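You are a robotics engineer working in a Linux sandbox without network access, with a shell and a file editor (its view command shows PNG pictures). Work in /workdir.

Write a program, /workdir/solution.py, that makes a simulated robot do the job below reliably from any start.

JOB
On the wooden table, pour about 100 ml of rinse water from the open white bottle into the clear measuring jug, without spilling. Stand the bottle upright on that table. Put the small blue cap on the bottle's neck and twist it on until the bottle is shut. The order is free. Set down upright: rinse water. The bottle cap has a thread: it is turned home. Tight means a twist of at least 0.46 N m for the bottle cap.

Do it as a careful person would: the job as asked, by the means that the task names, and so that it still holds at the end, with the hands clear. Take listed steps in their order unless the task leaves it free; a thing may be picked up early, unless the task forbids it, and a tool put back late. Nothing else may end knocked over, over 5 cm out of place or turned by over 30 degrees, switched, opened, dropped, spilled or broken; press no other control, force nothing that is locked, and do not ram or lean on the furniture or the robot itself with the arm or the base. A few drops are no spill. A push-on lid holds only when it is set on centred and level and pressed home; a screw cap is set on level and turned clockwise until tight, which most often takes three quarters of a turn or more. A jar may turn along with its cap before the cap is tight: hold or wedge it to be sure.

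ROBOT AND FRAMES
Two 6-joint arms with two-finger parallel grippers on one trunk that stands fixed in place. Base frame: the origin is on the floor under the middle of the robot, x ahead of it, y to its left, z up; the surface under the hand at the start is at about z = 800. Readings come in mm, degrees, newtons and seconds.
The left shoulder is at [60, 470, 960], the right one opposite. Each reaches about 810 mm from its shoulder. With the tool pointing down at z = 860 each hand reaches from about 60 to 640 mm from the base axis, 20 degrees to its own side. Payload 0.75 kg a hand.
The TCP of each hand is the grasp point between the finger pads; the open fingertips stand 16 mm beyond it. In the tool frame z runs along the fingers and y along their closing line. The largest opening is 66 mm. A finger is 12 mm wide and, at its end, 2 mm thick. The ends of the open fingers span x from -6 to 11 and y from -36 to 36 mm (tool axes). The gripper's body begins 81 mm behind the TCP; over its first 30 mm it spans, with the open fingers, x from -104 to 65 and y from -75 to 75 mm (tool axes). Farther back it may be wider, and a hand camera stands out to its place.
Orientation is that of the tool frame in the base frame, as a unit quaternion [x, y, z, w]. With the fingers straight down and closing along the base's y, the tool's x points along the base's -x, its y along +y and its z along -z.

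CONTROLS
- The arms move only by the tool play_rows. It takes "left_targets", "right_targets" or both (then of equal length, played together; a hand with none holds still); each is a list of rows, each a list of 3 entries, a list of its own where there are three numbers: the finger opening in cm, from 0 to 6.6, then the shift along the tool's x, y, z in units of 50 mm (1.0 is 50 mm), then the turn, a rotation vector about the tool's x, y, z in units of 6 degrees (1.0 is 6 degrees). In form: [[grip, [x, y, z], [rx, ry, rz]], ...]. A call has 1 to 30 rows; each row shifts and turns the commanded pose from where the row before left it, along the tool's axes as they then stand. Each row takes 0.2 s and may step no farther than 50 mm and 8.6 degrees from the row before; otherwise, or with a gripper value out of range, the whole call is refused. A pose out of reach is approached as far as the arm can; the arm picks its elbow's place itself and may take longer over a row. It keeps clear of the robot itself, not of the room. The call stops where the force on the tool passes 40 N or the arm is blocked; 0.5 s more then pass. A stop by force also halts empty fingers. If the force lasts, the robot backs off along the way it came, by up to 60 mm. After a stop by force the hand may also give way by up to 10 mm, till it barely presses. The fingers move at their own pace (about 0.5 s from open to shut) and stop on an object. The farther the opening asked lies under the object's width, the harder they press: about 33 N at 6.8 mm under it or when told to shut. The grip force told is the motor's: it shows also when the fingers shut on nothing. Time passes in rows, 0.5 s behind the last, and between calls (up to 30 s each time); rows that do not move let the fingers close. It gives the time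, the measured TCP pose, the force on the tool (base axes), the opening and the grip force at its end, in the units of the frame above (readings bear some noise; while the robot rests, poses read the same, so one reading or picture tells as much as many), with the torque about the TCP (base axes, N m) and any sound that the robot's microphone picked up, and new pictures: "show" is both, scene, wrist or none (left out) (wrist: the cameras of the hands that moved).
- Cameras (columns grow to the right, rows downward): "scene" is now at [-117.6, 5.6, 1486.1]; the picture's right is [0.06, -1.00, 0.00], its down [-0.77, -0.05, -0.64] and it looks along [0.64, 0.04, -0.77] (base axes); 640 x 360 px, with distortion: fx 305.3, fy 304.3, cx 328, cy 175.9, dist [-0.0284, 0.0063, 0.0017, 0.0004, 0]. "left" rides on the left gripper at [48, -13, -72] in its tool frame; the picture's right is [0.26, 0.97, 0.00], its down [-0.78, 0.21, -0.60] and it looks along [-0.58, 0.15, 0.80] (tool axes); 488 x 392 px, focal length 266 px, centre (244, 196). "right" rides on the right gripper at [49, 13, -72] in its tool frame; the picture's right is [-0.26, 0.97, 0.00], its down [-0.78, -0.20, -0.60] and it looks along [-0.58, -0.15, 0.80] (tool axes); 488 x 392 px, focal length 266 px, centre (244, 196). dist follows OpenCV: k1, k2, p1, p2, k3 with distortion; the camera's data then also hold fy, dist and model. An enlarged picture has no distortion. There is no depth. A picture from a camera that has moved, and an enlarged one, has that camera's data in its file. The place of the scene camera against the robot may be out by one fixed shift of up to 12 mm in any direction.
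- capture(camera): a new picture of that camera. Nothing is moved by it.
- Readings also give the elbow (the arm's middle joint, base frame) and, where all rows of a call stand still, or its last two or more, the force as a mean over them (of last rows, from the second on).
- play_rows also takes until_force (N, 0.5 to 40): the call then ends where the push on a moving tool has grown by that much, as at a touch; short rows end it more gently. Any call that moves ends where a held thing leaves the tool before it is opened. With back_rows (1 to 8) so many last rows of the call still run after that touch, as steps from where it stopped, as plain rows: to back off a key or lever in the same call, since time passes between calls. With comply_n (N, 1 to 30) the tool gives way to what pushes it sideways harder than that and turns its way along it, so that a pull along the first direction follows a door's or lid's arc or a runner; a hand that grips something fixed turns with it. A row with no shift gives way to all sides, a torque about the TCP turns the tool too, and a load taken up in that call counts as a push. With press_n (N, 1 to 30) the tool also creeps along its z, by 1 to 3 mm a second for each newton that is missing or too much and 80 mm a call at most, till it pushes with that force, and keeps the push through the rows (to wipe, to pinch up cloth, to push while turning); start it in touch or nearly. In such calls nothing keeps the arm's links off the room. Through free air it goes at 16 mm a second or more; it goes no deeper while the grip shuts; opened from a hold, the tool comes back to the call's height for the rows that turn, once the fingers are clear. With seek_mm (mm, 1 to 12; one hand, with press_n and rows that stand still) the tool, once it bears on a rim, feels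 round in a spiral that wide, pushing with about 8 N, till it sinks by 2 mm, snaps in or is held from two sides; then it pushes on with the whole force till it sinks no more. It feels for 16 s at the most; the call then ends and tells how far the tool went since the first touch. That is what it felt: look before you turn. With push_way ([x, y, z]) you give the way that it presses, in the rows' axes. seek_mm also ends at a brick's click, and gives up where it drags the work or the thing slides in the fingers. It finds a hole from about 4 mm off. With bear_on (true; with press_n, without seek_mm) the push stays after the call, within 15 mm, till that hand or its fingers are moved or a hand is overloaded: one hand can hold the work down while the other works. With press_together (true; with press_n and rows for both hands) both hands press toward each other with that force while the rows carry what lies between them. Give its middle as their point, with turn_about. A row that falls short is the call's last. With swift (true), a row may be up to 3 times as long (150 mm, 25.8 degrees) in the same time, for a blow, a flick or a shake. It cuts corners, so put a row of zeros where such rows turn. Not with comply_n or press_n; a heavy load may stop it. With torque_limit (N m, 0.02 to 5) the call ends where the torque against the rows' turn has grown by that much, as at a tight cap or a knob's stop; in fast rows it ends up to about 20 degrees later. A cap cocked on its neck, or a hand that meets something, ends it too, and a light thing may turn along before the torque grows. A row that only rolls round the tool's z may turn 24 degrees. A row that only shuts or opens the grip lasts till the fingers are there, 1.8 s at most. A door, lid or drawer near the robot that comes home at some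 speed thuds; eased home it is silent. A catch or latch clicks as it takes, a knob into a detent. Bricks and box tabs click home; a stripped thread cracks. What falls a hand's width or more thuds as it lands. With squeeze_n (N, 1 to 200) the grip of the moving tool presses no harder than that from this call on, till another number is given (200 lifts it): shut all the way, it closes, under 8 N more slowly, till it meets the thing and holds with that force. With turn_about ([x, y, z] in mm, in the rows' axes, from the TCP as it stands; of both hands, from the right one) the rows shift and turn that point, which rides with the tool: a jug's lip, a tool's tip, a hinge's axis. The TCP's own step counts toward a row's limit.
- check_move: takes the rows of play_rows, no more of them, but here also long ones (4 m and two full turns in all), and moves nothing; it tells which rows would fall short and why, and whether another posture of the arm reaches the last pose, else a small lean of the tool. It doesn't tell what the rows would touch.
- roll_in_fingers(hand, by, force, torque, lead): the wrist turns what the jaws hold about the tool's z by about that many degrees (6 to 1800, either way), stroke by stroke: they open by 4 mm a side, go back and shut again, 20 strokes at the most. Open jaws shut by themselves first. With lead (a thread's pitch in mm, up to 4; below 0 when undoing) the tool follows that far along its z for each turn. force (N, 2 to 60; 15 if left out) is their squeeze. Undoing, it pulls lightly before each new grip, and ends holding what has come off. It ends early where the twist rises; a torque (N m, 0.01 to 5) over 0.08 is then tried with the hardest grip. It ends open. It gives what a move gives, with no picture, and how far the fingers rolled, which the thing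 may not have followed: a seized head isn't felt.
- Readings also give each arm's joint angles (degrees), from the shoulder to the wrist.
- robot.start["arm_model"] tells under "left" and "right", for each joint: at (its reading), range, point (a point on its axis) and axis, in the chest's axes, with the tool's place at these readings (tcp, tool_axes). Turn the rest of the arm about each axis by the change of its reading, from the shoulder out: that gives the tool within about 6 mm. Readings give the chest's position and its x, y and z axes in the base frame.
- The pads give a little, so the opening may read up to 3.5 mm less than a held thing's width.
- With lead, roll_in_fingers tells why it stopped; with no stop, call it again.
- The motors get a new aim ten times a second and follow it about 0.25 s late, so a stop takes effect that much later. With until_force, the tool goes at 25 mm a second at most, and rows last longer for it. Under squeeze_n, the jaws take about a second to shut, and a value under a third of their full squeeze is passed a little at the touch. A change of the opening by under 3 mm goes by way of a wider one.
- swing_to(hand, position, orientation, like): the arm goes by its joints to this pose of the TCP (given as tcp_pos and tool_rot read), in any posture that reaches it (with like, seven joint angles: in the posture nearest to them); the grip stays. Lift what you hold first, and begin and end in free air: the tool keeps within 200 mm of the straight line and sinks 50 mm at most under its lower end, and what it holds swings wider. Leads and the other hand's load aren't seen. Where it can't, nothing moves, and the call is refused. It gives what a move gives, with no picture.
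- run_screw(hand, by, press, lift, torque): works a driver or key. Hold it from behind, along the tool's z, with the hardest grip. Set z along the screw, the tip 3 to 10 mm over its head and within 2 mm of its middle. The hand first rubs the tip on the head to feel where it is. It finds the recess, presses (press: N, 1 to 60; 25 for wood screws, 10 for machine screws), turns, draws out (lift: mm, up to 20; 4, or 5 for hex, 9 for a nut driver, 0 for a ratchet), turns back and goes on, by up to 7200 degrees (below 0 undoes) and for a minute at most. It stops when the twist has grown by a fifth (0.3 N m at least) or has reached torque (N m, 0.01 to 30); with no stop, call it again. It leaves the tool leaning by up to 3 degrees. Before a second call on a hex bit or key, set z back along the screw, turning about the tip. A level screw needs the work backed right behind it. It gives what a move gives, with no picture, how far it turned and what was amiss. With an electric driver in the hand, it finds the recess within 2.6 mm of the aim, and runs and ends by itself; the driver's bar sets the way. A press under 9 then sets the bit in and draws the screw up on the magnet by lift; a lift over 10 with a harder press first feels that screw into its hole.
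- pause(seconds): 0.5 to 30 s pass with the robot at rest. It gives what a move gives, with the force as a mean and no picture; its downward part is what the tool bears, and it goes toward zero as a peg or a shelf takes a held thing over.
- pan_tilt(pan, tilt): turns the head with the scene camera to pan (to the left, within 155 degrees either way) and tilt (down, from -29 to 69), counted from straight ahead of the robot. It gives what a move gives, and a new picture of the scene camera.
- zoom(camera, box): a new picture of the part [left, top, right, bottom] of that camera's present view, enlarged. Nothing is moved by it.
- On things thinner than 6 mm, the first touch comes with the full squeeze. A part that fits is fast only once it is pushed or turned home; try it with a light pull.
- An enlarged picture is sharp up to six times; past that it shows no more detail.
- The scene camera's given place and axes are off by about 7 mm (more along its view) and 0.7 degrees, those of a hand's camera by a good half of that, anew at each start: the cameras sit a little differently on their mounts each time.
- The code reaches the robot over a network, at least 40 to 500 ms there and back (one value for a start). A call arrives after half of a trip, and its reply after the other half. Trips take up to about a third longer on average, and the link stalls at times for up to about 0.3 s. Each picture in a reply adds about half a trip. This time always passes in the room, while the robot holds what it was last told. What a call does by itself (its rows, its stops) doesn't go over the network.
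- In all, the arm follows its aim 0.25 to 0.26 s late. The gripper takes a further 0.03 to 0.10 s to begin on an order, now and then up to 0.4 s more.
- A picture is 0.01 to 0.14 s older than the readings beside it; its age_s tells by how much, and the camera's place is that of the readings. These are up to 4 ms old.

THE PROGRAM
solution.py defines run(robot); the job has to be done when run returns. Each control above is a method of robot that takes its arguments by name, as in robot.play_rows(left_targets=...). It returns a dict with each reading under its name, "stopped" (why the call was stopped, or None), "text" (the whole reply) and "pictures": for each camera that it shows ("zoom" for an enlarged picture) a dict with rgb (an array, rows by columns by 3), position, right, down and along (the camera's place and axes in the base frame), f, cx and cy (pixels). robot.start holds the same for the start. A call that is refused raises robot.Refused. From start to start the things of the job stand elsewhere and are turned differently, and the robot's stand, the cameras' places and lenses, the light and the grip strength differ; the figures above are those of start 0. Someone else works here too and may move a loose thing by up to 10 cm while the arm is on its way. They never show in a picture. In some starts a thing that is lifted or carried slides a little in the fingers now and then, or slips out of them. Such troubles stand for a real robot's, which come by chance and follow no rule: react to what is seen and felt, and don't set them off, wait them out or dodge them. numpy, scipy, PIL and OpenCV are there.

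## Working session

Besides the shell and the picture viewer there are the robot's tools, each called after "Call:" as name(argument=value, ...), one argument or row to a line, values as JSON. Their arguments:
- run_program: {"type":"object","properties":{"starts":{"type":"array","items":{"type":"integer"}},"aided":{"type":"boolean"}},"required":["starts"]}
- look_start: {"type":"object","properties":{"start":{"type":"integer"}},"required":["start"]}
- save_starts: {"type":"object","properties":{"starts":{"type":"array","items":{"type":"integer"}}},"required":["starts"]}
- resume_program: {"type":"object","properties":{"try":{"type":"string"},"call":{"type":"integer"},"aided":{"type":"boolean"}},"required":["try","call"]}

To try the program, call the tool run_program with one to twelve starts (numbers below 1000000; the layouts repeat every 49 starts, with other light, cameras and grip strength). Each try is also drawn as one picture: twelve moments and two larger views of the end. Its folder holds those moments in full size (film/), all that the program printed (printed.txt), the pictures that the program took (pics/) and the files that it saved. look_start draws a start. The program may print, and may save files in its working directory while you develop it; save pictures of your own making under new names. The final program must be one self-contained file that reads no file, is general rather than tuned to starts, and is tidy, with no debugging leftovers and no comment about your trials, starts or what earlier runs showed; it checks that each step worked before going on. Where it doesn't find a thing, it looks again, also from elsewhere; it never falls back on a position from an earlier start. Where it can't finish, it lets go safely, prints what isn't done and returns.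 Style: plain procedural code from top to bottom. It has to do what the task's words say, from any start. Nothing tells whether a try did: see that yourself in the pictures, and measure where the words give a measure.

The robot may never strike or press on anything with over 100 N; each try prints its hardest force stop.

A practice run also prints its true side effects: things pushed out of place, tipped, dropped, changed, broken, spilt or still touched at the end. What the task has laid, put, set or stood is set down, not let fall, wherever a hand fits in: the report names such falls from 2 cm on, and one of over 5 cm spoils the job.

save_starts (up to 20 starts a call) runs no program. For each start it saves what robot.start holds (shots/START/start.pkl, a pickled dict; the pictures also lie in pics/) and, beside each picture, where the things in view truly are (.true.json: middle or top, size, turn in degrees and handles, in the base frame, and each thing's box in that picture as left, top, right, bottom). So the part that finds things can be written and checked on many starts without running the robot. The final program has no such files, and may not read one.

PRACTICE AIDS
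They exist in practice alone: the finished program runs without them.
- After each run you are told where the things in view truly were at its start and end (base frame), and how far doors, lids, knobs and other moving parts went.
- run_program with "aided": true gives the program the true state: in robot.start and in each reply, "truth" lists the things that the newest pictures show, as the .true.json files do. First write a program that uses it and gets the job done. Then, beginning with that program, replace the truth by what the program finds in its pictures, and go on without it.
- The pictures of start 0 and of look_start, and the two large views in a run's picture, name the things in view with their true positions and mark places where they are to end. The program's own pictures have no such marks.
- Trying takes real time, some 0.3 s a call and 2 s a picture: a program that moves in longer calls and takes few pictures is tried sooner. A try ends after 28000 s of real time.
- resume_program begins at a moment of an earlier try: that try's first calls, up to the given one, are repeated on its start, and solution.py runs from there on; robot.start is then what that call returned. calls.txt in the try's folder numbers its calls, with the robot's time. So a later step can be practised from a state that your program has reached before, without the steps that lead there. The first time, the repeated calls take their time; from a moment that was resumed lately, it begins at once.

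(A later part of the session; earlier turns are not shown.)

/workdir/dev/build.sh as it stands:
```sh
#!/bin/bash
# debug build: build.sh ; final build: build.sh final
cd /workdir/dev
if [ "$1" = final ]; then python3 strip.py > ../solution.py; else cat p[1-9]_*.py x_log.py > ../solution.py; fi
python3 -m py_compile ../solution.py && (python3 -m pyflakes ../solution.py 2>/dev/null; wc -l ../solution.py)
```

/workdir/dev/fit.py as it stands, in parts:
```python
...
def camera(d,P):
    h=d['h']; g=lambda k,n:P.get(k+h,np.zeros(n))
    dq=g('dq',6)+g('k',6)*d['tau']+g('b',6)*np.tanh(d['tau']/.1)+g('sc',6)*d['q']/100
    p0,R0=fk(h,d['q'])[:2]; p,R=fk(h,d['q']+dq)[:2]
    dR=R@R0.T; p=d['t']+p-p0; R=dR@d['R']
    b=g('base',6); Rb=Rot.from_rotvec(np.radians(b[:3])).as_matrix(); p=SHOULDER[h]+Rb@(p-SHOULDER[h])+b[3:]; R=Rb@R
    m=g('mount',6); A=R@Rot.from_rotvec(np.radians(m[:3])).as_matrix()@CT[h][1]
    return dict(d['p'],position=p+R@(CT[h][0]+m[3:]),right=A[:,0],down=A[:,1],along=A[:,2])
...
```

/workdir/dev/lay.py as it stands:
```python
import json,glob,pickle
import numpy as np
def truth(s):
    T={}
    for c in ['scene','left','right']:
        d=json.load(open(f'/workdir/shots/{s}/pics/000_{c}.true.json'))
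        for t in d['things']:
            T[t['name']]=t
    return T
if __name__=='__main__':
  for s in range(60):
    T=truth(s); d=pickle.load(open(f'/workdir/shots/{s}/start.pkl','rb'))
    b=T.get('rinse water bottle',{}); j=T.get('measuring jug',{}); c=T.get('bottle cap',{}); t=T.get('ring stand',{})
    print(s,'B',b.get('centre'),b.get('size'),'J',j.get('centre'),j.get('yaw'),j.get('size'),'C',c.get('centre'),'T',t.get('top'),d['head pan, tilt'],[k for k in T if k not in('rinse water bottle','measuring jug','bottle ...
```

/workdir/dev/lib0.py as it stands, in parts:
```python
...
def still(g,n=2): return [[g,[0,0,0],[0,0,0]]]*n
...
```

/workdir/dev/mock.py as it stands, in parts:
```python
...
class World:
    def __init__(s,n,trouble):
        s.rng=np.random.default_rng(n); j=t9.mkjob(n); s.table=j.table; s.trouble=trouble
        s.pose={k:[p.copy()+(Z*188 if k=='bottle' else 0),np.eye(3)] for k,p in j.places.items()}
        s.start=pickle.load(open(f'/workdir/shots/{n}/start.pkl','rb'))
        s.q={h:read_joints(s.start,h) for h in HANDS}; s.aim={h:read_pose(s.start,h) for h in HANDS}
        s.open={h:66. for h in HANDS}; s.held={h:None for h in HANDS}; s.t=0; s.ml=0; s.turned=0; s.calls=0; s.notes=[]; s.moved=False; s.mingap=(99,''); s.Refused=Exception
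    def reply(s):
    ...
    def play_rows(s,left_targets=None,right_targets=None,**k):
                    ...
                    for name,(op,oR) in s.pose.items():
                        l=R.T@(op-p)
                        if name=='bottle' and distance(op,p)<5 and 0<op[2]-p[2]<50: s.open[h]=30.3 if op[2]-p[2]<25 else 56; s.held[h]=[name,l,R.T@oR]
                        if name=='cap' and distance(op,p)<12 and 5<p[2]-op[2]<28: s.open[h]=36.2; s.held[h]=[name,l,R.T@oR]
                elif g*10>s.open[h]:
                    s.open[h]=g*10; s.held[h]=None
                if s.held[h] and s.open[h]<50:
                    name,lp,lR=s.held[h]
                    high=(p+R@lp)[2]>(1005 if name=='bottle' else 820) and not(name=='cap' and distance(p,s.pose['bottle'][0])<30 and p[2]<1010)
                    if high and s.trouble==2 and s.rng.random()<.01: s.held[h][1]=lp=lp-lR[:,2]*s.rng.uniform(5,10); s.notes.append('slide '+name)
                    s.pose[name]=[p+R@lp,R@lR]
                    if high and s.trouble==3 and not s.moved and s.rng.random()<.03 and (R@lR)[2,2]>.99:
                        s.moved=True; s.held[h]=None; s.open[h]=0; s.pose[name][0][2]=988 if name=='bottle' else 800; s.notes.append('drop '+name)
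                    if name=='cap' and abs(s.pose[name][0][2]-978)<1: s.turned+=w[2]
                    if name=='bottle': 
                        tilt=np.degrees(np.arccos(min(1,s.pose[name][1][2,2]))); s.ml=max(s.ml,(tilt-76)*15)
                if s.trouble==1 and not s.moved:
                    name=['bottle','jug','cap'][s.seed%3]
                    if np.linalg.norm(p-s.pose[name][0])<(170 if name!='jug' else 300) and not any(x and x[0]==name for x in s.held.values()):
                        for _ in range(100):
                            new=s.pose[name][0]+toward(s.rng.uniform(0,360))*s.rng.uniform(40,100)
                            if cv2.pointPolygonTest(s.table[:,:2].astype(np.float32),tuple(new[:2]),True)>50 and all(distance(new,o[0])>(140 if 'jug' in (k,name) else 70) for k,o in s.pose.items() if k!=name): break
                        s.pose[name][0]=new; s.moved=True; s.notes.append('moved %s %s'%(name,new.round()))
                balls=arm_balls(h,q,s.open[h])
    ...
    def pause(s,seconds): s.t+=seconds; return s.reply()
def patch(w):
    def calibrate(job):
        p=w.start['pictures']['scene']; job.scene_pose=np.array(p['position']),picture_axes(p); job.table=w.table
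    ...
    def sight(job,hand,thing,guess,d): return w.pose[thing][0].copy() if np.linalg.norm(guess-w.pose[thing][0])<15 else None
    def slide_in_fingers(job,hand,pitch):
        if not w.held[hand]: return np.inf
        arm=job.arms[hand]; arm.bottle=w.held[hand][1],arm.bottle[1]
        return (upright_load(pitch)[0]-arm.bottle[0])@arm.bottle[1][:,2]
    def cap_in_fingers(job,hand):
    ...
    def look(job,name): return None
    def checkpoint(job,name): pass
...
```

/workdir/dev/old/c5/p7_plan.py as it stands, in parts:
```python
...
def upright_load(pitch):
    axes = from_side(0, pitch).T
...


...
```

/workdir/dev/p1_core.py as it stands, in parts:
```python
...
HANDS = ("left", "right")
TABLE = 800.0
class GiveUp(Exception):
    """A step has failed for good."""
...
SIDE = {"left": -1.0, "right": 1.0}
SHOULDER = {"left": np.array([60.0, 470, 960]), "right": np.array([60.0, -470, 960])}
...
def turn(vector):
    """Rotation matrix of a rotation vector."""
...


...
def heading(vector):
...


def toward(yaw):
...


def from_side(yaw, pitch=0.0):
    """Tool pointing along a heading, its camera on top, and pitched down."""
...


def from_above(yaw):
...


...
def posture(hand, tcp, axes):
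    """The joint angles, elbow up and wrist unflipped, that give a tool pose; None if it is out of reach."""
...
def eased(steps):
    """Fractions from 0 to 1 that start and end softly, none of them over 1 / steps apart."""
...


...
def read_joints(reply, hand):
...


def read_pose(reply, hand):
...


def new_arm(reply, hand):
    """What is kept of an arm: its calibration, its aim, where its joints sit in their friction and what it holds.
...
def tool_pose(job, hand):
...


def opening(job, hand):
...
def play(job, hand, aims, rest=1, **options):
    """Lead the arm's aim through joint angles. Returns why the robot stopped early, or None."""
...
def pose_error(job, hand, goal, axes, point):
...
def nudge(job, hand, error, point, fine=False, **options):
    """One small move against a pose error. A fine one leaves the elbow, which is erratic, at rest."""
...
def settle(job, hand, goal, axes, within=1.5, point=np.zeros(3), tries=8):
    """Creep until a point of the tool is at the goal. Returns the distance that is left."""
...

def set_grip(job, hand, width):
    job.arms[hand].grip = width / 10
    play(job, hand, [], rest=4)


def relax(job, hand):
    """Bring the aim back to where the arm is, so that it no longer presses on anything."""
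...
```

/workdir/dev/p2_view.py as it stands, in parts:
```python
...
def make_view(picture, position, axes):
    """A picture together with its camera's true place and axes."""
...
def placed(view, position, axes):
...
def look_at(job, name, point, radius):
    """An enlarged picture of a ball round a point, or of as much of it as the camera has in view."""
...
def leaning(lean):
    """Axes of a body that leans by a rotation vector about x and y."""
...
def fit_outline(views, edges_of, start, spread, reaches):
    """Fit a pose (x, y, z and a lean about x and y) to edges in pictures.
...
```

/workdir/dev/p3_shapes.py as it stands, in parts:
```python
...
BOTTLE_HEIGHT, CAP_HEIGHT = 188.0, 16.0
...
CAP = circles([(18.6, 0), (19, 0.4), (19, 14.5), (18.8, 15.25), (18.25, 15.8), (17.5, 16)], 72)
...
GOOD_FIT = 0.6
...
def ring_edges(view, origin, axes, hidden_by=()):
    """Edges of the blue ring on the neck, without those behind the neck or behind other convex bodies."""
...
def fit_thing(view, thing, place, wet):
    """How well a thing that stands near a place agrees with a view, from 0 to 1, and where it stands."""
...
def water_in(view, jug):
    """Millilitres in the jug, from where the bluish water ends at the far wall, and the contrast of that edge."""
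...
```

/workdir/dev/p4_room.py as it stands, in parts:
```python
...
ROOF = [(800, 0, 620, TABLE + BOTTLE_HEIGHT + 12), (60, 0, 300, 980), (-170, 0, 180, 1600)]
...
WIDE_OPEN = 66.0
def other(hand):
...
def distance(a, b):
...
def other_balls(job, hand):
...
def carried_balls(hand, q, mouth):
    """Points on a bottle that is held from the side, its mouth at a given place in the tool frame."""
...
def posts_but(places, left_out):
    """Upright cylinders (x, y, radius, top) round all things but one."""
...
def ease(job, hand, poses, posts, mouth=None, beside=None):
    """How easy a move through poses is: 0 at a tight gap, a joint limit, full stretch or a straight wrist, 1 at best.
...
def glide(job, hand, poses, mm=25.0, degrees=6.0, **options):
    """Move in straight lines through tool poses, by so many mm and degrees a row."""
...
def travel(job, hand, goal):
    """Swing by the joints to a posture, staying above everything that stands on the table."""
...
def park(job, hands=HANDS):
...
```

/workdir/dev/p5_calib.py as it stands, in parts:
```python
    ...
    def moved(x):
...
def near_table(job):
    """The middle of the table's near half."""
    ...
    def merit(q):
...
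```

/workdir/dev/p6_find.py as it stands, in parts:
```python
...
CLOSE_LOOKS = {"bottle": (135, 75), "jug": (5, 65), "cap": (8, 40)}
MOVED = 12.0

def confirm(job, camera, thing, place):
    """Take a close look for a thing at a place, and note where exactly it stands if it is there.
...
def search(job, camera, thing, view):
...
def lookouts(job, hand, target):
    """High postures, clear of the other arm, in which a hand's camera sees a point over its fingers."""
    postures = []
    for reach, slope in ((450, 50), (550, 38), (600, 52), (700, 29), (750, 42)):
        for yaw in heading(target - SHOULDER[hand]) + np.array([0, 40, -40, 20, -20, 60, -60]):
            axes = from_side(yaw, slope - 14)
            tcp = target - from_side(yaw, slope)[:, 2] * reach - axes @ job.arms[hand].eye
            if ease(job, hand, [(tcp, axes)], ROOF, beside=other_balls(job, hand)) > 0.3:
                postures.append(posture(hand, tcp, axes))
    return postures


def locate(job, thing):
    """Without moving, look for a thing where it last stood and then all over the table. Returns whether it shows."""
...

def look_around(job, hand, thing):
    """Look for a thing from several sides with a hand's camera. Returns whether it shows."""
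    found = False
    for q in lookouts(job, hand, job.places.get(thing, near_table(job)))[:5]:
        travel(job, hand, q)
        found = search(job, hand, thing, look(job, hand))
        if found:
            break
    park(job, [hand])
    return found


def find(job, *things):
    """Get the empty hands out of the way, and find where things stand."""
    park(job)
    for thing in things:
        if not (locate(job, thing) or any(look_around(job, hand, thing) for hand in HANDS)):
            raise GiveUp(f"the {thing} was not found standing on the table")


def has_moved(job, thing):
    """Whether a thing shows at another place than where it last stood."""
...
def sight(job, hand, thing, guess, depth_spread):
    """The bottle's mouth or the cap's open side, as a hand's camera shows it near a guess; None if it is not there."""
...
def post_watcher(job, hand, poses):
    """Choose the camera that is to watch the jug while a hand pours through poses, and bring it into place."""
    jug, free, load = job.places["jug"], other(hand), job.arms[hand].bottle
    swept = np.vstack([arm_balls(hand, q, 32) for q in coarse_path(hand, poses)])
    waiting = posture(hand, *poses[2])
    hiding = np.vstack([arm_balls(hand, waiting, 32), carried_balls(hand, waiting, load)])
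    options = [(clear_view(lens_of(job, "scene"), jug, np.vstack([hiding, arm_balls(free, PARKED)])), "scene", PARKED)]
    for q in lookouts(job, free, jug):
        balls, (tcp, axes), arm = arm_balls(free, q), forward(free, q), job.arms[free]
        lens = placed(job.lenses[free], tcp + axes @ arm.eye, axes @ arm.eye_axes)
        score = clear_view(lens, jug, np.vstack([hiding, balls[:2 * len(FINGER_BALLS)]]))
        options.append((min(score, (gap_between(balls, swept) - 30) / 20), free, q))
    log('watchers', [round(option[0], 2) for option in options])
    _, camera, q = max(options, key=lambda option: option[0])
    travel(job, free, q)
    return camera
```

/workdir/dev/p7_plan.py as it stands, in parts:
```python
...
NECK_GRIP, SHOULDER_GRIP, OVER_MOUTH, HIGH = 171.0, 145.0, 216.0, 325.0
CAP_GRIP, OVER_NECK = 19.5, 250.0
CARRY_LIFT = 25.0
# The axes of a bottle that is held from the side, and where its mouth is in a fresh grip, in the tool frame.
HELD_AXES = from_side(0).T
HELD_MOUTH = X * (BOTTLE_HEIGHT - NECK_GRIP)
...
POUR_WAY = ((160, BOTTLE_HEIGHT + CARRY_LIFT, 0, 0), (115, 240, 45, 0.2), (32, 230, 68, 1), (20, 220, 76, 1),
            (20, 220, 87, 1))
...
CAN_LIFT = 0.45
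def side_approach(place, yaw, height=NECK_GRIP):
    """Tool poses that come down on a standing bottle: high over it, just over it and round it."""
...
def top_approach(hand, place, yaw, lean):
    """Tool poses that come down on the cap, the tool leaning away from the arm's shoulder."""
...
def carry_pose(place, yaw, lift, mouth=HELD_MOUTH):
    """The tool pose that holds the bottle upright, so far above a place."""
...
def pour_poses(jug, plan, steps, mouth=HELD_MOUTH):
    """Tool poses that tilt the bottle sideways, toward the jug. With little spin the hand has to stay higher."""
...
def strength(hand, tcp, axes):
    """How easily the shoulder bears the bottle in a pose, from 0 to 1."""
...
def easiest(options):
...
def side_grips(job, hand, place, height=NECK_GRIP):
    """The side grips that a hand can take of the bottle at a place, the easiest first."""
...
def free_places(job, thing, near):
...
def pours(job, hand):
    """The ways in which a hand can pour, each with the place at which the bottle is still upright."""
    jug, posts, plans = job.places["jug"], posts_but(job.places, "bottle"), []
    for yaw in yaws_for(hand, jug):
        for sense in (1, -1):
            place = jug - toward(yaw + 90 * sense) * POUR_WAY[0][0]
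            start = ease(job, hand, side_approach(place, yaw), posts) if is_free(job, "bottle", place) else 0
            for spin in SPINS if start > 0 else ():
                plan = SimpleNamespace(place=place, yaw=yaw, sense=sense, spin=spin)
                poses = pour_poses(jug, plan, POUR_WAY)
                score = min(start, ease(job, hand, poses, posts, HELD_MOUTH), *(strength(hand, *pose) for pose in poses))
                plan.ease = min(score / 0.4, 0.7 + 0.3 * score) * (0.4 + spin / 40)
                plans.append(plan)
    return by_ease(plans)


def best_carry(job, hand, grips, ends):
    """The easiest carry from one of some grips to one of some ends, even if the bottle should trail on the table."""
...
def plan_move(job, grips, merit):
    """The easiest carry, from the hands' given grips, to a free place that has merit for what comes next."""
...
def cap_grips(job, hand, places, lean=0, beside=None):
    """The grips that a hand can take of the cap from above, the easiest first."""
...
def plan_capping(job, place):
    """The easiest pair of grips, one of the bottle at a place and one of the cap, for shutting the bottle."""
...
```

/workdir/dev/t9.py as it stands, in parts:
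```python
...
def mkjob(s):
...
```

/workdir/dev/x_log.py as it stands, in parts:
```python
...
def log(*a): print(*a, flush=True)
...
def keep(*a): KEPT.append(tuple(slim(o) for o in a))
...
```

```bash
cd /workdir/dev
cat > p8_pour.py <<'E'


# ---------------------------------------------------------------- handling the bottle

def rise_clear(job, hand):
    """Open the hand, and lift it above everything on the table."""
    job.arms[hand].mouth = job.arms[hand].cap = None
    set_grip(job, hand, WIDE_OPEN)
    tcp, axes = tool_pose(job, hand)
    if axes[2, 2] < -0.8:
        clear = tcp + Z * 40
        high = np.r_[tcp[:2], max(TABLE + OVER_NECK, clear[2])] - toward(heading(tcp - SHOULDER[hand])) * 80
    else:
        clear = np.r_[tcp[:2], max(TABLE + OVER_MOUTH, tcp[2])]
        high = np.r_[tcp[:2], TABLE + HIGH] - toward(heading(axes[:, 2])) * 40
    glide(job, hand, [(clear, axes)], mm=12, free=False)
    glide(job, hand, [(high, axes)])


def reach_round_bottle(job, hand, yaw, height):
    """Come down on the bottle, watching it, until the fingers are round it at a height. False if things have moved."""
    arm, axes = job.arms[hand], from_side(yaw)
    travel(job, hand, posture(hand, *side_approach(job.places["bottle"], yaw)[0]))
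    if has_moved(job, "jug") or has_moved(job, "cap"):
        return False
    mouth = sight(job, hand, "bottle", np.r_[job.places["bottle"][:2], arm.table + BOTTLE_HEIGHT], 0.5)
    if mouth is None:
        return False
    for level, within in ((OVER_MOUTH, 3.0), (NECK_GRIP, 1.5)):
        goal = mouth + Z * (level - BOTTLE_HEIGHT)
        glide(job, hand, [(goal, axes)], mm=15)
        settle(job, hand, goal, axes, within)
        mouth = sight(job, hand, "bottle", mouth, 2.0)
        if mouth is None:
            rise_clear(job, hand)
            return False
    job.places["bottle"], arm.table = np.r_[mouth[:2], TABLE], mouth[2] - BOTTLE_HEIGHT
    for level in (NECK_GRIP + height) / 2, height:
        settle(job, hand, mouth + Z * (level - BOTTLE_HEIGHT), axes, 1.2, tries=5)
    return True


def slide_in_fingers(job, hand):
    """Note where the bottle now sits in the hand. Returns how far it has slid down."""
    arm = job.arms[hand]
    tcp, axes = tool_pose(job, hand)
    view = look_at(job, hand, tcp + axes @ (arm.mouth - X * 18), 42)
    view = placed(view, HELD_AXES.T @ (arm.eye - arm.mouth), HELD_AXES.T @ arm.eye_axes)
    pose, share = fit_outline([view], held_ring_edges, np.zeros(5), [0.7, 1.5, 10, 0.5, 0.5], (12, 4, 1.5, 0.7))
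    keep('held', hand, view, pose, share)
    if share > 0.4 and opening(job, hand) > 25:
        arm.mouth = arm.mouth + HELD_AXES @ pose[:3]
    elif opening(job, hand) < 29:
        # The fingers are on the very rim, or the bottle is gone.
        arm.mouth = -3 * X
    log('  in hand', hand, round(share, 2), pose.round(1), 'slide', round(HELD_MOUTH[0] - arm.mouth[0], 1), 'opening', opening(job, hand), job.now['clock'])
    return HELD_MOUTH[0] - arm.mouth[0]


def held_at(job, hand, yaw, lift):
    """The tool pose that holds the bottle upright, so far above its place on the table."""
    arm = job.arms[hand]
    return carry_pose(np.r_[job.places["bottle"][:2], arm.table], yaw, lift, arm.mouth)


def set_down(job, hand):
    """Lower the bottle, upright, until the table bears it, and let go."""
    yaw = heading(tool_pose(job, hand)[1][:, 2])
    if opening(job, hand) > 25:
        if tool_pose(job, hand)[0][2] > held_at(job, hand, yaw, 12)[0][2]:
            glide(job, hand, [held_at(job, hand, yaw, 9)], mm=8)
            settle(job, hand, *held_at(job, hand, yaw, 8), 3.0, tries=3)
        for depth in (6, 11, 16, 21):
            glide(job, hand, [held_at(job, hand, yaw, -depth)], mm=4, free=False)
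            above = tool_pose(job, hand)[0][2] - held_at(job, hand, yaw, 0)[0][2]
            log('  down', depth, round(above, 1))
            if above + depth > 8 and above < 4:
                break
    rise_clear(job, hand)


def carry_on(job, plan):
    """Carry the held bottle low over the table, in stages. False if it has slipped and is no longer held.

    Where the arm is too far stretched to lift the bottle, it trails lightly on the table.
    """
    hand, start = plan.hand, job.places["bottle"]
    stages = int(distance(start, plan.end.place) / 100) + 1
    for stage in range(stages + 1):
        job.places["bottle"] = start + (plan.end.place - start) * stage / stages
        tcp, axes = held_at(job, hand, plan.grip.yaw + (plan.end.yaw - plan.grip.yaw) * stage / stages, CARRY_LIFT)
        lifted = strength(hand, tcp, axes) > CAN_LIFT
        for attempt in range(3):
            glide(job, hand, [(tcp, axes)], mm=15 if stage and not attempt else 8, degrees=5, free=lifted)
            log('  carried', stage, lifted, (tool_pose(job, hand)[0] - tcp).round(1))
            if slide_in_fingers(job, hand) > 8:
                job.places["bottle"] = np.r_[tool_pose(job, hand)[0][:2], TABLE]
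                set_down(job, hand)
                return False
            if not lifted or tool_pose(job, hand)[0][2] > tcp[2] - 6:
                break
    return True


def carry(job, plan):
    """Pick the bottle up by its neck and carry it as planned. False if it is not held at the end."""
    hand = plan.hand
    if not reach_round_bottle(job, hand, plan.grip.yaw, NECK_GRIP):
        return False
    set_grip(job, hand, 0)
    log('gripped', hand, opening(job, hand), job.now[hand + '_grasp_force'], job.now['clock'])
    job.arms[hand].mouth = HELD_MOUTH
    if not 28.5 < opening(job, hand) < 32.5 or abs(slide_in_fingers(job, hand)) > 3 or has_moved(job, "jug"):
        rise_clear(job, hand)
        return False
    return carry_on(job, plan)


def improve_place(job, merit):
    """Move the bottle if its place has little merit, from 0 to 1, and there is a better one. Returns whether it tried."""
    present = merit(job.places["bottle"])
    if present > 0.3:
        return False
    plan = plan_move(job, {hand: side_grips(job, hand, job.places["bottle"]) for hand in HANDS}, merit)
    log('move', present, plan)
    if plan.ease > present and carry(job, plan):
        set_down(job, plan.hand)
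    if max(plan.ease, present) <= 0:
        raise GiveUp("no hand can bring the bottle to where it is needed")
    return plan.ease > present


# ---------------------------------------------------------------- pouring

WANTED_ML = 100.0
FIRST_TILT, SHOT_SECONDS = 81.3, 2.6
# The bottle gives so much for each further degree of tilt, and so much more whenever it is tilted again.
ML_PER_DEGREE, ML_PER_SHOT = 19.0, 5.0


def measure_shot(job, camera):
    """Note what the jug holds after the last shot, once the water is still. False if the camera does not show it."""
    readings = []
    for count in range(6):
        job.now = job.robot.pause(seconds=1.5)
        jug = job.places["jug"]
        view = look_at(job, camera, jug + Z * 10, 65)
        share, place = fit_thing(view, "jug", jug, True)
        ml, contrast = water_in(view, place)
        log('  level', camera, round(share, 2), place.round(1), round(ml, 1), round(contrast, 3), job.now['clock'])
        keep('level', camera, view, jug, place, share, ml)
        if share >= GOOD_FIT:
            readings.append(max(ml, 0))
        if len(readings) > 1 and abs(readings[-1] - readings[-2]) < 3 or count == 2 and not readings:
            break
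    if readings:
        job.shots[-1].ml = np.mean(readings[-2:])
    log('SHOT', job.shots)
    return bool(readings)


def enough_poured(job):
    return bool(job.shots) and (job.shots[-1].ml or 0) > 0.93 * WANTED_ML


def next_tilt(shots):
    """The tilt for the next shot, from what the last one left in the jug."""
    if not shots:
        return FIRST_TILT
    if shots[-1].cut_short:
        return shots[-1].tilt
    more = np.clip((WANTED_ML - shots[-1].ml - ML_PER_SHOT) / ML_PER_DEGREE, 0.4, 3.3)
    return min(shots[-1].tilt + more, POUR_WAY[-1][2])


def pour_shot(job, hand, pouring, waiting):
    """Tilt the bottle for a moment, or only until the fingers feel it slide."""
    width = opening(job, hand)
    glide(job, hand, [pouring], mm=4, degrees=2)
    end = job.now["clock"] + SHOT_SECONDS
    while job.now["clock"] < end and opening(job, hand) > width - 0.6:
        job.now = job.robot.pause(seconds=0.5)
    tilt = np.degrees(np.arccos(tool_pose(job, hand)[1][2, 0]))
    log('  tilted', np.degrees(np.arccos(pouring[1][2, 0])).round(2), tilt.round(2), (tool_pose(job, hand)[0] - pouring[0]).round(1), width, opening(job, hand), job.now['clock'])
    job.shots.append(SimpleNamespace(tilt=tilt, cut_short=job.now["clock"] < end, ml=None))
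    glide(job, hand, [waiting], mm=8, degrees=4)
    log('  back', (tool_pose(job, hand)[0] - waiting[0]).round(1))


def pour_shots(job, hand, plan, attempt):
    """Pour shot by shot until the jug holds enough, or until the grip or the jug has shifted."""
    jug, arm = job.places["jug"], job.arms[hand]

    def poses(*steps):
        return pour_poses(np.r_[jug[:2], arm.table], plan, steps, arm.mouth)

    def ready(jug_must_show):
        return (slide_in_fingers(job, hand) < 4.0 + attempt / 4 and (locate(job, "jug") or not jug_must_show)
                and distance(job.places["jug"], jug) < MOVED)

    upright, halfway, waiting, (back, height, _, share), _ = POUR_WAY
    watcher = post_watcher(job, hand, poses(*POUR_WAY))
    if not ready(False):
        return
    glide(job, hand, poses(halfway), mm=15, degrees=4)
    glide(job, hand, poses(waiting), mm=15, degrees=4)
    settle(job, hand, *poses(waiting)[0], 2.5, tries=3)
    # A new grip may hold the bottle a little steeper than the last one did.
    caution = 0.5 if job.shots else 0.0
    while not enough_poured(job) and len(job.shots) < 10 and ready(attempt % 2 == 0):
        pour_shot(job, hand, *poses((back, height, next_tilt(job.shots) - caution, share), waiting))
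        caution = 0.0
        if not measure_shot(job, watcher):
            break
    glide(job, hand, poses(halfway), mm=15, degrees=5)
    log('  halfway', (tool_pose(job, hand)[0] - poses(halfway)[0][0]).round(1))
    glide(job, hand, poses(upright), mm=15, degrees=5)


def pour_water(job):
    """Pour the water and stand the bottle down again, if possible where it can be capped."""
    for attempt in range(20):
        find(job, "bottle", "jug")
        if job.shots and job.shots[-1].ml is None and not (
                measure_shot(job, "scene") or look_around(job, job.places["jug"], lambda hand: measure_shot(job, hand))):
            raise GiveUp("the water in the jug could not be measured")
        if enough_poured(job):
            return
        ways = {hand: pours(job, hand) for hand in HANDS}
        best = easiest(ways["left"] + ways["right"])
        if best.ease <= 0 or len(job.shots) >= 10:
            break

        def plan_from(place):
            return easiest(best_carry(job, hand, side_grips(job, hand, place), ways[hand]) for hand in HANDS if ways[hand])

        if not improve_place(job, lambda place: plan_from(place).ease / best.ease):
            plan = plan_from(job.places["bottle"])
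            log('pour plan', plan, job.now['clock'])
            if carry(job, plan):
                pour_shots(job, plan.hand, plan.end, attempt)
                park(job, [other(plan.hand)])
                if enough_poured(job):
                    return stand_for_capping(job, plan.hand, plan.end)
                slide_in_fingers(job, plan.hand)
                set_down(job, plan.hand)
    raise GiveUp("the water could not be poured into the jug")


def stand_for_capping(job, hand, held):
    """Set the held bottle down, at a place that suits the capping if the hand can reach one."""
    grip = SimpleNamespace(ease=1.0, place=held.place, yaw=held.yaw)
    plan = plan_move(job, {hand: [grip]}, lambda place: plan_capping(job, place).ease)
    log('stand', plan)
    if carry_on(job, plan if plan.ease > 0 else SimpleNamespace(hand=hand, grip=grip, end=grip)):
        set_down(job, hand)
E
cat > p9_cap.py <<'E'


# ---------------------------------------------------------------- capping

# How far below the rim the cap's open side is at least once the cap is seated.
SEATED = 8.0
# Twists in N m: the one to stop at, and the least that counts as tight with the friction of the wrist in it.
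FIRM_TWIST, LEAST_TWIST = 0.78, 0.6
# A cap that gets tight within a smaller turn is cocked.
LEAST_TURN = 170.0


def cap_in_fingers(job, hand):
    """Note where the cap sits in the hand. Returns its pose (open side and lean), None if it is gone, and the view."""
    arm = job.arms[hand]
    tcp, axes = tool_pose(job, hand)
    guess = tcp + axes @ arm.cap
    view = look_at(job, hand, guess, 36)
    lean = np.degrees([axes[1, 2], -axes[0, 2]])
    pose, share = max((fit_outline([view], held_cap_edges, np.r_[guess, lean + axes[:2, 1] * pivot], [5, 5, 5, 8, 8],
                                   (5, 2, 0.7, 0.5)) for pivot in (0, -7, 7)), key=lambda fit: fit[1])
    log('  cap in hand', round(share, 2), (axes.T @ (pose[:3] - tcp)).round(1), 'lean', pose[3:].round(1), 'pivot', (axes[:2, :2].T @ (pose[3:] - lean)).round(1), opening(job, hand), job.now['clock'])
    keep('cap', hand, view, pose, share)
    if opening(job, hand) < 30 or share < 0.35:
        return None, view
    arm.cap = axes.T @ (pose[:3] - tcp)
    return pose, view


def close_on_cap(job, grip):
    """Come down on the cap, watching it, and grip it. False if things have moved, or if it was missed."""
    hand, planned = grip.hand, job.places["cap"]
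    over, (near, axes), (at, _) = top_approach(hand, planned, grip.yaw, grip.lean)
    travel(job, hand, posture(hand, *over))
    if any(has_moved(job, thing) for thing in ("cap", "jug", "bottle")):
        return False
    cap = np.r_[planned[:2], job.arms[hand].table]
    for goal, within in ((near, 2.5), (at + Z * 12, 1.2)):
        glide(job, hand, [(goal + cap - planned, axes)], mm=20)
        settle(job, hand, goal + cap - planned, axes, within, tries=5)
        cap = sight(job, hand, "cap", cap, 2.0)
        if cap is None:
            rise_clear(job, hand)
            return False
    settle(job, hand, at + cap - planned, axes, 1.2)
    set_grip(job, hand, 0)
    log('cap gripped', opening(job, hand), job.now['clock'])
    if not 34 < opening(job, hand) < 39:
        rise_clear(job, hand)
        return False
    arm, (tcp, axes) = job.arms[hand], tool_pose(job, hand)
    arm.cap, arm.table, job.places["cap"], job.cap_grip = axes.T @ (cap - tcp), cap[2], np.r_[cap[:2], TABLE], grip
    return True


def lay_cap(job, hand):
    """Bring the cap down to its place on the table, and let go."""
    arm, (tcp, axes) = job.arms[hand], tool_pose(job, hand)
    if opening(job, hand) > 30:
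        if distance(tcp, job.places["bottle"]) < 30:
            glide(job, hand, [(np.r_[tcp[:2], TABLE + OVER_NECK], axes)], mm=10, free=False)
        if tcp[2] > TABLE + 120:
            over, (near, axes), _ = top_approach(hand, job.places["cap"], job.cap_grip.yaw, job.cap_grip.lean)
            travel(job, hand, posture(hand, *over))
            glide(job, hand, [(near, axes)], mm=20)
        tcp = np.r_[job.places["cap"][:2], arm.table] - axes @ arm.cap
        glide(job, hand, [(tcp + Z * 12, axes)], mm=15)
        settle(job, hand, tcp + Z * 8, axes, 2.5, tries=3)
        glide(job, hand, [(tcp - Z * 4, axes)], mm=4, free=False)
    rise_clear(job, hand)


def fetch_cap(job):
    """Bring the cap to where a hand can grip it from straight above, if it lies farther off."""
    for _ in range(8):
        start = job.places["cap"]
        if easiest(grip for hand in HANDS for grip in cap_grips(job, hand, {"cap": start})).ease > 0.15:
            return
        grip = easiest(grip for hand in HANDS for lean in (15, 28) for grip in cap_grips(job, hand, job.places, lean))
        if grip.ease <= 0:
            break
        hand, axes = grip.hand, top_approach(grip.hand, start, grip.yaw, grip.lean)[0][1]
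        ways = ([(start + Z * 45, axes), (place + Z * 45, axes)] for place in free_places(job, "cap", start)
                if easiest(cap_grips(job, hand, {**job.places, "cap": place})).ease > 0.8)
        way = next((way for way in ways if ease(job, hand, way, posts_but(job.places, "cap")) > 0), None)
        log('fetch', grip, way and way[1][0])
        if way is None:
            break
        if close_on_cap(job, grip):
            glide(job, hand, way, mm=15)
            job.places["cap"] = np.r_[way[1][0][:2], TABLE]
            cap_in_fingers(job, hand)
            lay_cap(job, hand)
        find(job, "bottle", "jug", "cap")
    raise GiveUp("the cap is out of reach")


def cap_over_neck(job, hand, mouth):
    """The bottle's mouth, from the same picture as the held cap's place; None if either is not found."""
    cap, view = cap_in_fingers(job, hand)
    if cap is None:
        return None
    hiding = [cap[:3] + CAP @ leaning(cap[3:]).T]
    pose, share = fit_outline([view], lambda *seen: ring_edges(*seen, hiding), np.r_[mouth, 0, 0], [5, 5, 2, 0.3, 0.3],
                              (6, 2, 0.7, 0.5))
    log('  neck', round(share, 2), pose[:3].round(1), 'cap-neck', (cap[:3] - pose[:3]).round(1))
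    return pose[:3] if share > 0.4 else None


def seat_cap(job, hand):
    """Hook the held cap over the neck at a slant, level it and push it down. Returns whether it is seated."""
    arm = job.arms[hand]
    mouth = np.r_[job.places["bottle"][:2], arm.table + BOTTLE_HEIGHT]
    level = from_above(heading(-tool_pose(job, hand)[1][:, 0]))
    slanted, aside = level @ turn(Y * -8), level[:, 0] * 1.5
    for _ in range(4):
        glide(job, hand, [(mouth + aside + Z * 18 - slanted @ arm.cap, slanted)], mm=10)
        for height, within in ((15, 2.5), (5, 1.0), (5, 1.0)):
            settle(job, hand, mouth + aside + Z * height, slanted, within, arm.cap)
            mouth = cap_over_neck(job, hand, mouth)
            if mouth is None:
                return False
        for shift, axes in ((aside - Z * 4, slanted), (-aside - Z * 5, slanted), (-aside / 2 - Z * 8, level),
                            (-Z * 13, level)):
            nudge(job, hand, pose_error(job, hand, mouth + shift, axes, arm.cap), arm.cap, axes is slanted, free=False)
        cap, _ = cap_in_fingers(job, hand)
        if cap is None:
            return False
        log('seated?', (cap[:3] - mouth).round(1), cap[3:].round(1), job.now['clock'])
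        if mouth[2] - cap[2] > SEATED and np.linalg.norm(cap[3:]) < 3.5:
            return True
        glide(job, hand, [(mouth + Z * 16 - level @ arm.cap, level)], mm=5, free=False)
    return False


def twist_of(job, hand):
    """The twist with which the hand turns the cap clockwise, in N m."""
    return -float(job.now[hand + "_ft_torque"] @ read_pose(job.now, hand)[1][:, 2])


def roll(job, hand, degrees):
    """Roll the tool about its axis, clockwise as seen from behind, leaving the other joints' aims as they are."""
    aim = posture(hand, *job.arms[hand].aim)
    steps = eased(max(abs(degrees) / 8, 1))
    play(job, hand, [aim + np.r_[np.zeros(5), SIDE[hand] * degrees * step] for step in steps], rest=2)


def twist_tight(job, hand):
    """Turn the seated cap clockwise, taking new grips as needed. Returns the twist reached and the angle turned."""
    turned, twists = 0.0, [0.0]
    while turned < 900 and max(twists) < FIRM_TWIST:
        if SIDE[hand] * read_joints(job.now, hand)[5] > 155:
            set_grip(job, hand, 50)
            roll(job, hand, -240)
            set_grip(job, hand, 0)
        step = 5.0 if twists[-1] > 0.25 else 12.0
        roll(job, hand, step)
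        turned += step
        twists.append(twist_of(job, hand))
        log('  twist', turned, round(twists[-1], 2), job.now[other(hand) + '_ft_torque'], opening(job, hand), opening(job, other(hand)), (tool_pose(job, hand)[0]).round(1), round(tool_pose(job, other(hand))[0][2], 1))
        if len(twists) > 8 and min(twists[-8:]) > 0.3 and max(twists[-4:]) < max(twists[-8:-4]) + 0.02:
            break
    return max(twists), turned


def hold_bottle(job, hand, yaw):
    """Take a light hold of the standing bottle's shoulder, bearing down so that the fingers do not ride up it."""
    if not reach_round_bottle(job, hand, yaw, SHOULDER_GRIP):
        return False
    tcp, axes = tool_pose(job, hand)
    set_grip(job, hand, 0, squeeze=8)
    log('holding', hand, opening(job, hand), job.now[hand + '_grasp_force'], round(tool_pose(job, hand)[0][2] - tcp[2], 1))
    glide(job, hand, [(tcp - Z * 18, axes)], mm=5, free=False)
    log('holding', hand, opening(job, hand), job.now[hand + '_grasp_force'], round(tool_pose(job, hand)[0][2] - tcp[2], 1), job.now['clock'])
    if opening(job, hand) < 40:
        let_go_of_bottle(job, hand)
    return opening(job, hand) < WIDE_OPEN - 1.5


def let_go_of_bottle(job, hand):
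    relax(job, hand)
    rise_clear(job, hand)


def screw_on(job, grip):
    """Pick the cap up, seat it and twist it on. Returns the twist reached, or None with the cap back on the table."""
    hand, arm = grip.hand, job.arms[grip.hand]
    if not close_on_cap(job, grip):
        return None
    over, near, _ = top_approach(hand, job.places["cap"], grip.yaw, 0)

    def sits_well():
        return cap_in_fingers(job, hand)[0] is not None and arm.cap[2] < CAP_GRIP + 4

    glide(job, hand, [(near[0] - Z * 20, near[1])], mm=8)
    if sits_well():
        glide(job, hand, [near, over], mm=20)
        above = posture(hand, job.places["bottle"] + Z * OVER_NECK, from_above(0))
        travel(job, hand, np.r_[above[:5], arm.offsets[5] - 160 * SIDE[hand]])
        for _ in range(3):
            if not (sits_well() and seat_cap(job, hand)):
                break
            checkpoint(job, 'seated')
            set_grip(job, other(hand), 0)
            twist, turned = twist_tight(job, hand)
            cap_in_fingers(job, hand)
            log('twisted', twist, turned)
            if turned > LEAST_TURN:
                relax(job, hand)
                rise_clear(job, hand)
                return twist
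            roll(job, hand, -turned)
    lay_cap(job, hand)
    return None


def cap_is_on(job):
    """Whether a camera shows the cap level and low on the neck of the standing bottle."""
    def shows_cap(camera):
        if not confirm(job, camera, "bottle", job.places["bottle"]):
            return False
        guess = job.places["bottle"] + Z * (BOTTLE_HEIGHT - 11)
        view = look_at(job, camera, guess, 40)
        pose, share = fit_outline([view], cap_edges, [*guess, 0, 0], [1, 1, 4, 2, 2], (5, 2, 1))
        log('final', round(share, 2), (pose[:3] - guess).round(1), pose[3:].round(1))
        keep('final', view, pose)
        return share > 0.5 and abs(pose[2] - guess[2]) < 5

    find(job, "bottle")
    return shows_cap("scene") or look_around(job, job.places["bottle"] + Z * BOTTLE_HEIGHT, shows_cap)


def shut_bottle(job):
    """Hold the bottle with one hand, and with the other put the cap on and twist it tight."""
    for _ in range(16):
        find(job, "bottle", "jug", "cap")
        fetch_cap(job)
        if improve_place(job, lambda place: plan_capping(job, place).ease):
            continue
        plan = plan_capping(job, job.places["bottle"])
        holder = other(plan.grip.hand)
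        log('cap plan', plan, job.now['clock'])
        if hold_bottle(job, holder, plan.hold.yaw):
            twist = screw_on(job, plan.grip)
            park(job, [plan.grip.hand])
            let_go_of_bottle(job, holder)
            if twist is not None:
                if twist < LEAST_TWIST or not cap_is_on(job):
                    raise GiveUp("the cap could not be twisted tight")
                return
    raise GiveUp("the cap could not be put on the neck")


# ---------------------------------------------------------------- the job

def new_job(robot):
    start = robot.start
    return SimpleNamespace(robot=robot, now=start, scene_error=np.zeros(6), places={}, shots=[],
                           arms={hand: new_arm(start, hand) for hand in HANDS},
                           lenses={name: make_view(picture, None, None) for name, picture in start["pictures"].items()})


def let_go(job):
    """Put down what the hands hold, and draw them back."""
    for hand in HANDS:
        if job.arms[hand].cap is not None:
            lay_cap(job, hand)
        elif job.arms[hand].mouth is not None:
            set_down(job, hand)
    for hand in HANDS:
        if tool_pose(job, hand)[0][2] < TABLE + OVER_NECK:
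            let_go_of_bottle(job, hand)
    park(job)


def run(robot):
    job = new_job(robot)
    not_done = "the water is not poured and the bottle is not shut"
    try:
        park(job)
        calibrate(job)
        checkpoint(job, 'calibrated')
        find(job, "bottle", "jug", "cap")
        fetch_cap(job)
        pour_water(job)
        checkpoint(job, 'poured')
        not_done = "the bottle is not shut"
        shut_bottle(job)
        print(f"Done: about {job.shots[-1].ml:.0f} ml are poured, the bottle stands upright and its cap is tight.")
    except (GiveUp, robot.Refused) as reason:
        print(f"Not done: {not_done}, because {reason}.")
        try:
            let_go(job)
        except (GiveUp, robot.Refused) as reason:
            print(f"The hands could not be cleared, because {reason}.")
E
python3 - <<'E'
def sub(f,a,b,n=1):
    s=open(f).read(); assert a in s,(f,a); open(f,'w').write(s.replace(a,b,n))
sub('p1_core.py','''def set_grip(job, hand, width):
    job.arms[hand].grip = width / 10
    play(job, hand, [], rest=4)''','''def set_grip(job, hand, width, squeeze=200):
    job.arms[hand].grip = width / 10
    play(job, hand, [], rest=4, squeeze_n=squeeze)''')
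sub('p6_find.py','MOVED = 12.0','MOVED = 17.0')
sub('p6_find.py','''            if ease(job, hand, [(tcp, axes)], ROOF, beside=other_balls(job, hand)) > 0.3:
                postures.append(posture(hand, tcp, axes))
    return postures''','''            if ease(job, hand, [(tcp, axes)], ROOF, beside=other_balls(job, hand)) > 0.3:
                postures.append(posture(hand, tcp, axes))
    return [q for q in postures if abs(q[0]) < 110]''')
sub('p6_find.py','''def look_around(job, hand, thing):
    """Look for a thing from several sides with a hand's camera. Returns whether it shows."""
    found = False
    for q in lookouts(job, hand, job.places.get(thing, near_table(job)))[:5]:
        travel(job, hand, q)
        found = search(job, hand, thing, look(job, hand))
        if found:
            break
    park(job, [hand])
    return found
''','''def look_around(job, target, sees):
    """Turn the hands' cameras to a point from one side after another until sees(camera) holds, which is returned."""
    for hand in HANDS:
        for q in lookouts(job, hand, target)[:5]:
            travel(job, hand, q)
            if sees(hand):
                park(job, [hand])
                return True
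        park(job, [hand])
    return False
''')
sub('p6_find.py','''        if not (locate(job, thing) or any(look_around(job, hand, thing) for hand in HANDS)):
''','''        if not (locate(job, thing) or look_around(job, job.places.get(thing, near_table(job)),
                                                  lambda hand: search(job, hand, thing, look(job, hand)))):
''')
sub('p6_find.py','jug, free, load = job.places["jug"], other(hand), job.arms[hand].bottle','jug, free = job.places["jug"], other(hand)')
sub('p6_find.py','carried_balls(hand, waiting, load)','carried_balls(hand, waiting, job.arms[hand].mouth)')
sub('p7_plan.py','CARRY_LIFT = 25.0','CARRY_LIFT = 22.0')
sub('p7_plan.py','''                score = min(start, ease(job, hand, poses, posts, HELD_MOUTH), *(strength(hand, *pose) for pose in poses))
                plan.ease = min(score / 0.4, 0.7 + 0.3 * score) * (0.4 + spin / 40)''','''                score = min(start, ease(job, hand, poses, posts, HELD_MOUTH))
                weakest = min(strength(hand, *pose) for pose in poses)
                plan.ease = min(score / 0.3, 0.7 + 0.3 * score, weakest / 0.7) * (0.4 + spin / 40)''')
sub('p9_cap.py','''    if opening(job, hand) < 40:
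        let_go_of_bottle(job, hand)
    return opening(job, hand) < WIDE_OPEN - 1.5
''','''    if not 40 < opening(job, hand) < WIDE_OPEN - 1.5:
        let_go_of_bottle(job, hand)
        return False
    return True
''')
sub('mock.py','''    def slide_in_fingers(job,hand,pitch):
        if not w.held[hand]: return np.inf
        arm=job.arms[hand]; arm.bottle=w.held[hand][1],arm.bottle[1]
        return (upright_load(pitch)[0]-arm.bottle[0])@arm.bottle[1][:,2]''','''    def slide_in_fingers(job,hand):
        arm=job.arms[hand]; arm.mouth=w.held[hand][1] if w.held[hand] else -3*X
        return HELD_MOUTH[0]-arm.mouth[0]''')
sub('mock.py','s.Refused=Exception','s.Refused=OverflowError')
sub('mock.py','(tilt-76)*15','(tilt-78.3)*19')
sub('mock.py','(1005 if','(1000 if')
E
./build.sh; (python3 mock.py 0 $(seq 0 2 48) > /tmp/a.txt 2>&1 &  python3 mock.py 0 $(seq 1 2 48) > /tmp/b.txt 2>&1; wait); sort -n /tmp/a.txt /tmp/b.txt | cut -c1-200
```

```text
1711 ../solution.py
0 Done: about 98 ml are poured, the bottle stands upright and  | t 208 calls 108 cpu 16 gap 24 arms grips 1 1 []
1 Done: about 98 ml are poured, the bottle stands upright and  | t 210 calls 108 cpu 16 gap 24 arms grips 1 1 []
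2 Done: about 97 ml are poured, the bottle stands upright and  | t 206 calls 108 cpu 9 gap 24 arms grips 1 1 []
3 Done: about 97 ml are poured, the bottle stands upright and  | t 209 calls 109 cpu 14 gap 19 arms grips 1 1 []
4 Done: about 98 ml are poured, the bottle stands upright and  | t 201 calls 106 cpu 15 gap 24 arms grips 1 1 []
5 Done: about 97 ml are poured, the bottle stands upright and  | t 203 calls 108 cpu 13 gap 17 jug grips 1 1 []
6 Done: about 97 ml are poured, the bottle stands upright and  | t 212 calls 110 cpu 13 gap 22 arms grips 1 1 []
7 Done: about 98 ml are poured, the bottle stands upright and  | t 238 calls 120 cpu 21 gap 23 arms grips 2 1 []
8 Done: about 97 ml are poured, the bottle stands upright and  | t 212 calls 110 cpu 12 gap 22 arms grips 1 1 []
9 Done: about 97 ml are poured, the bottle stands upright and  | t 211 calls 109 cpu 11 gap 24 arms grips 1 1 []
10 Done: about 96 ml are poured, the bottle stands upright and  | t 198 calls 108 cpu 16 gap 24 arms grips 1 1 []
11 Done: about 93 ml are poured, the bottle stands upright and  | t 211 calls 104 cpu 14 gap 24 arms grips 1 1 []
12 Done: about 97 ml are poured, the bottle stands upright and  | t 255 calls 126 cpu 59 gap 24 arms grips 2 1 []
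13 Done: about 96 ml are poured, the bottle stands upright and  | t 205 calls 108 cpu 12 gap 24 arms grips 1 1 []
14 Done: about 98 ml are poured, the bottle stands upright and  | t 209 calls 108 cpu 19 gap 24 arms grips 1 1 []
15 Done: about 97 ml are poured, the bottle stands upright and  | t 203 calls 108 cpu 9 gap 24 arms grips 1 1 []
16 Done: about 98 ml are poured, the bottle stands upright and  | t 207 calls 111 cpu 17 gap 24 arms grips 1 1 []
17 Done: about 97 ml are poured, the bottle stands upright and  | t 208 calls 109 cpu 9 gap 24 arms grips 1 1 []
18 Done: about 93 ml are poured, the bottle stands upright and  | t 231 calls 114 cpu 11 gap 19 bottle grips 1 2 []
19 Done: about 97 ml are poured, the bottle stands upright and  | t 199 calls 108 cpu 12 gap 22 arms grips 1 1 []
20 Done: about 98 ml are poured, the bottle stands upright and  | t 240 calls 122 cpu 10 gap 23 jug grips 1 2 []
21 Done: about 97 ml are poured, the bottle stands upright and  | t 247 calls 123 cpu 25 gap 24 jug grips 2 1 []
22 Done: about 98 ml are poured, the bottle stands upright and  | t 209 calls 109 cpu 12 gap 24 arms grips 1 1 []
23 Done: about 98 ml are poured, the bottle stands upright and  | t 242 calls 121 cpu 21 gap 24 jug grips 2 1 []
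24 Done: about 98 ml are poured, the bottle stands upright and  | t 259 calls 128 cpu 25 gap 24 arms grips 2 1 []
25 Done: about 98 ml are poured, the bottle stands upright and  | t 206 calls 109 cpu 11 gap 21 jug grips 1 1 []
26 Done: about 97 ml are poured, the bottle stands upright and  | t 207 calls 108 cpu 8 gap 24 arms grips 1 1 []
27 Done: about 97 ml are poured, the bottle stands upright and  | t 204 calls 107 cpu 15 gap 24 arms grips 1 1 []
28 Done: about 98 ml are poured, the bottle stands upright and  | t 251 calls 125 cpu 18 gap 24 arms grips 2 1 []
29 Done: about 97 ml are poured, the bottle stands upright and  | t 239 calls 123 cpu 10 gap 21 jug grips 1 2 []
30 Done: about 98 ml are poured, the bottle stands upright and  | t 241 calls 122 cpu 14 gap 24 arms grips 2 1 []
31 Done: about 98 ml are poured, the bottle stands upright and  | t 211 calls 109 cpu 13 gap 24 arms grips 1 1 []
32 Done: about 93 ml are poured, the bottle stands upright and  | t 239 calls 115 cpu 15 gap 22 arms grips 2 1 []
33 Done: about 98 ml are poured, the bottle stands upright and  | t 207 calls 107 cpu 12 gap 24 arms grips 1 1 []
34 Done: about 97 ml are poured, the bottle stands upright and  | t 204 calls 109 cpu 12 gap 24 arms grips 1 1 []
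35 Done: about 97 ml are poured, the bottle stands upright and  | t 210 calls 110 cpu 12 gap 17 arms grips 1 1 []
36 Done: about 97 ml are poured, the bottle stands upright and  | t 208 calls 108 cpu 16 gap 24 arms grips 1 1 []
37 Done: about 98 ml are poured, the bottle stands upright and  | t 217 calls 112 cpu 13 gap 24 arms grips 1 1 []
38 Done: about 96 ml are poured, the bottle stands upright and  | t 200 calls 108 cpu 9 gap 24 arms grips 1 1 []
39 Done: about 97 ml are poured, the bottle stands upright and  | t 213 calls 111 cpu 13 gap 24 arms grips 1 1 []
40 Done: about 96 ml are poured, the bottle stands upright and  | t 205 calls 108 cpu 7 gap 24 arms grips 1 1 []
41 Done: about 97 ml are poured, the bottle stands upright and  | t 251 calls 125 cpu 22 gap 24 arms grips 2 1 []
42 Done: about 98 ml are poured, the bottle stands upright and  | t 254 calls 126 cpu 17 gap 22 arms grips 2 1 []
43 Done: about 97 ml are poured, the bottle stands upright and  | t 201 calls 107 cpu 8 gap 24 arms grips 1 1 []
44 Done: about 97 ml are poured, the bottle stands upright and  | t 208 calls 109 cpu 10 gap 25 arms grips 1 1 []
45 Done: about 97 ml are poured, the bottle stands upright and  | t 257 calls 127 cpu 21 gap 24 arms grips 2 1 []
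46 Done: about 97 ml are poured, the bottle stands upright and  | t 208 calls 110 cpu 10 gap 24 arms grips 1 1 []
47 Not done: the bottle is not shut, because no hand can bring  | t 91 calls 48 cpu 21 gap 15 jug grips 1 0 []
48 Done: about 98 ml are poured, the bottle stands upright and  | t 245 calls 125 cpu 11 gap 11 jug grips 1 2 []
```

```bash
cd /workdir/dev; grep -vE "settled|travel" /tmp/mock47.txt | cut -c1-330; python3 - <<'E'
from v import *
import t9
job=t9.mkjob(47); print(job.places, job.table[:,:2])
E
```

```text
pour plan namespace(ease=0.9508185937062666, hand='right', grip=namespace(ease=0.9118678687795881, place=array([541., -72., 800.]), yaw=89.60581221097465), end=namespace(place=array([ 503.45487494, -173.76908369,  800.        ]), yaw=87.03021749426436, sense=1, spin=24, ease=1.0)) 7.400000000000003
gripped right 30.3 0 19.79999999999997
  carried 0 True [-0.1  0.  -2.3]
  carried 1 True [0.2 0.2 0.2]
  carried 2 True [ 0. -0.  0.]
watchers [0.91, 1, 1, 1, 1, 1, 1]
  tilted 81.3 81.31 [-0.  -0.  -0.1] 30.3 30.3 43.10000000000002
  back [-0.4 -0.   1.2]
  tilted 83.35 83.17 [ 0.4  0.  -1.1] 30.3 30.3 51.10000000000008
  back [-0.4 -0.   1.2]
  tilted 83.57 83.39 [ 0.4  0.  -1.1] 30.3 30.3 59.100000000000136
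  back [-0.4 -0.   1.2]
  halfway [-0.  -0.  -0.1]
stand namespace(ease=0.0)
  carried 0 True [0. 0. 0.]
  carried 1 True [0. 0. 0.]
  down 6 0.0
  down 11 0.0
move 0.0 namespace(ease=0.0)
Not done: the bottle is not shut, because no hand can bring the bottle to where it is needed.
{'jug': array([ 343.66975533, -165.47959937,  800.        ]), 'bottle': array([541., -72., 800.]), 'cap': array([420., 180., 800.])} [[ 200. -390.]
 [1500. -390.]
 [1500.  490.]
 [ 200.  490.]]
```

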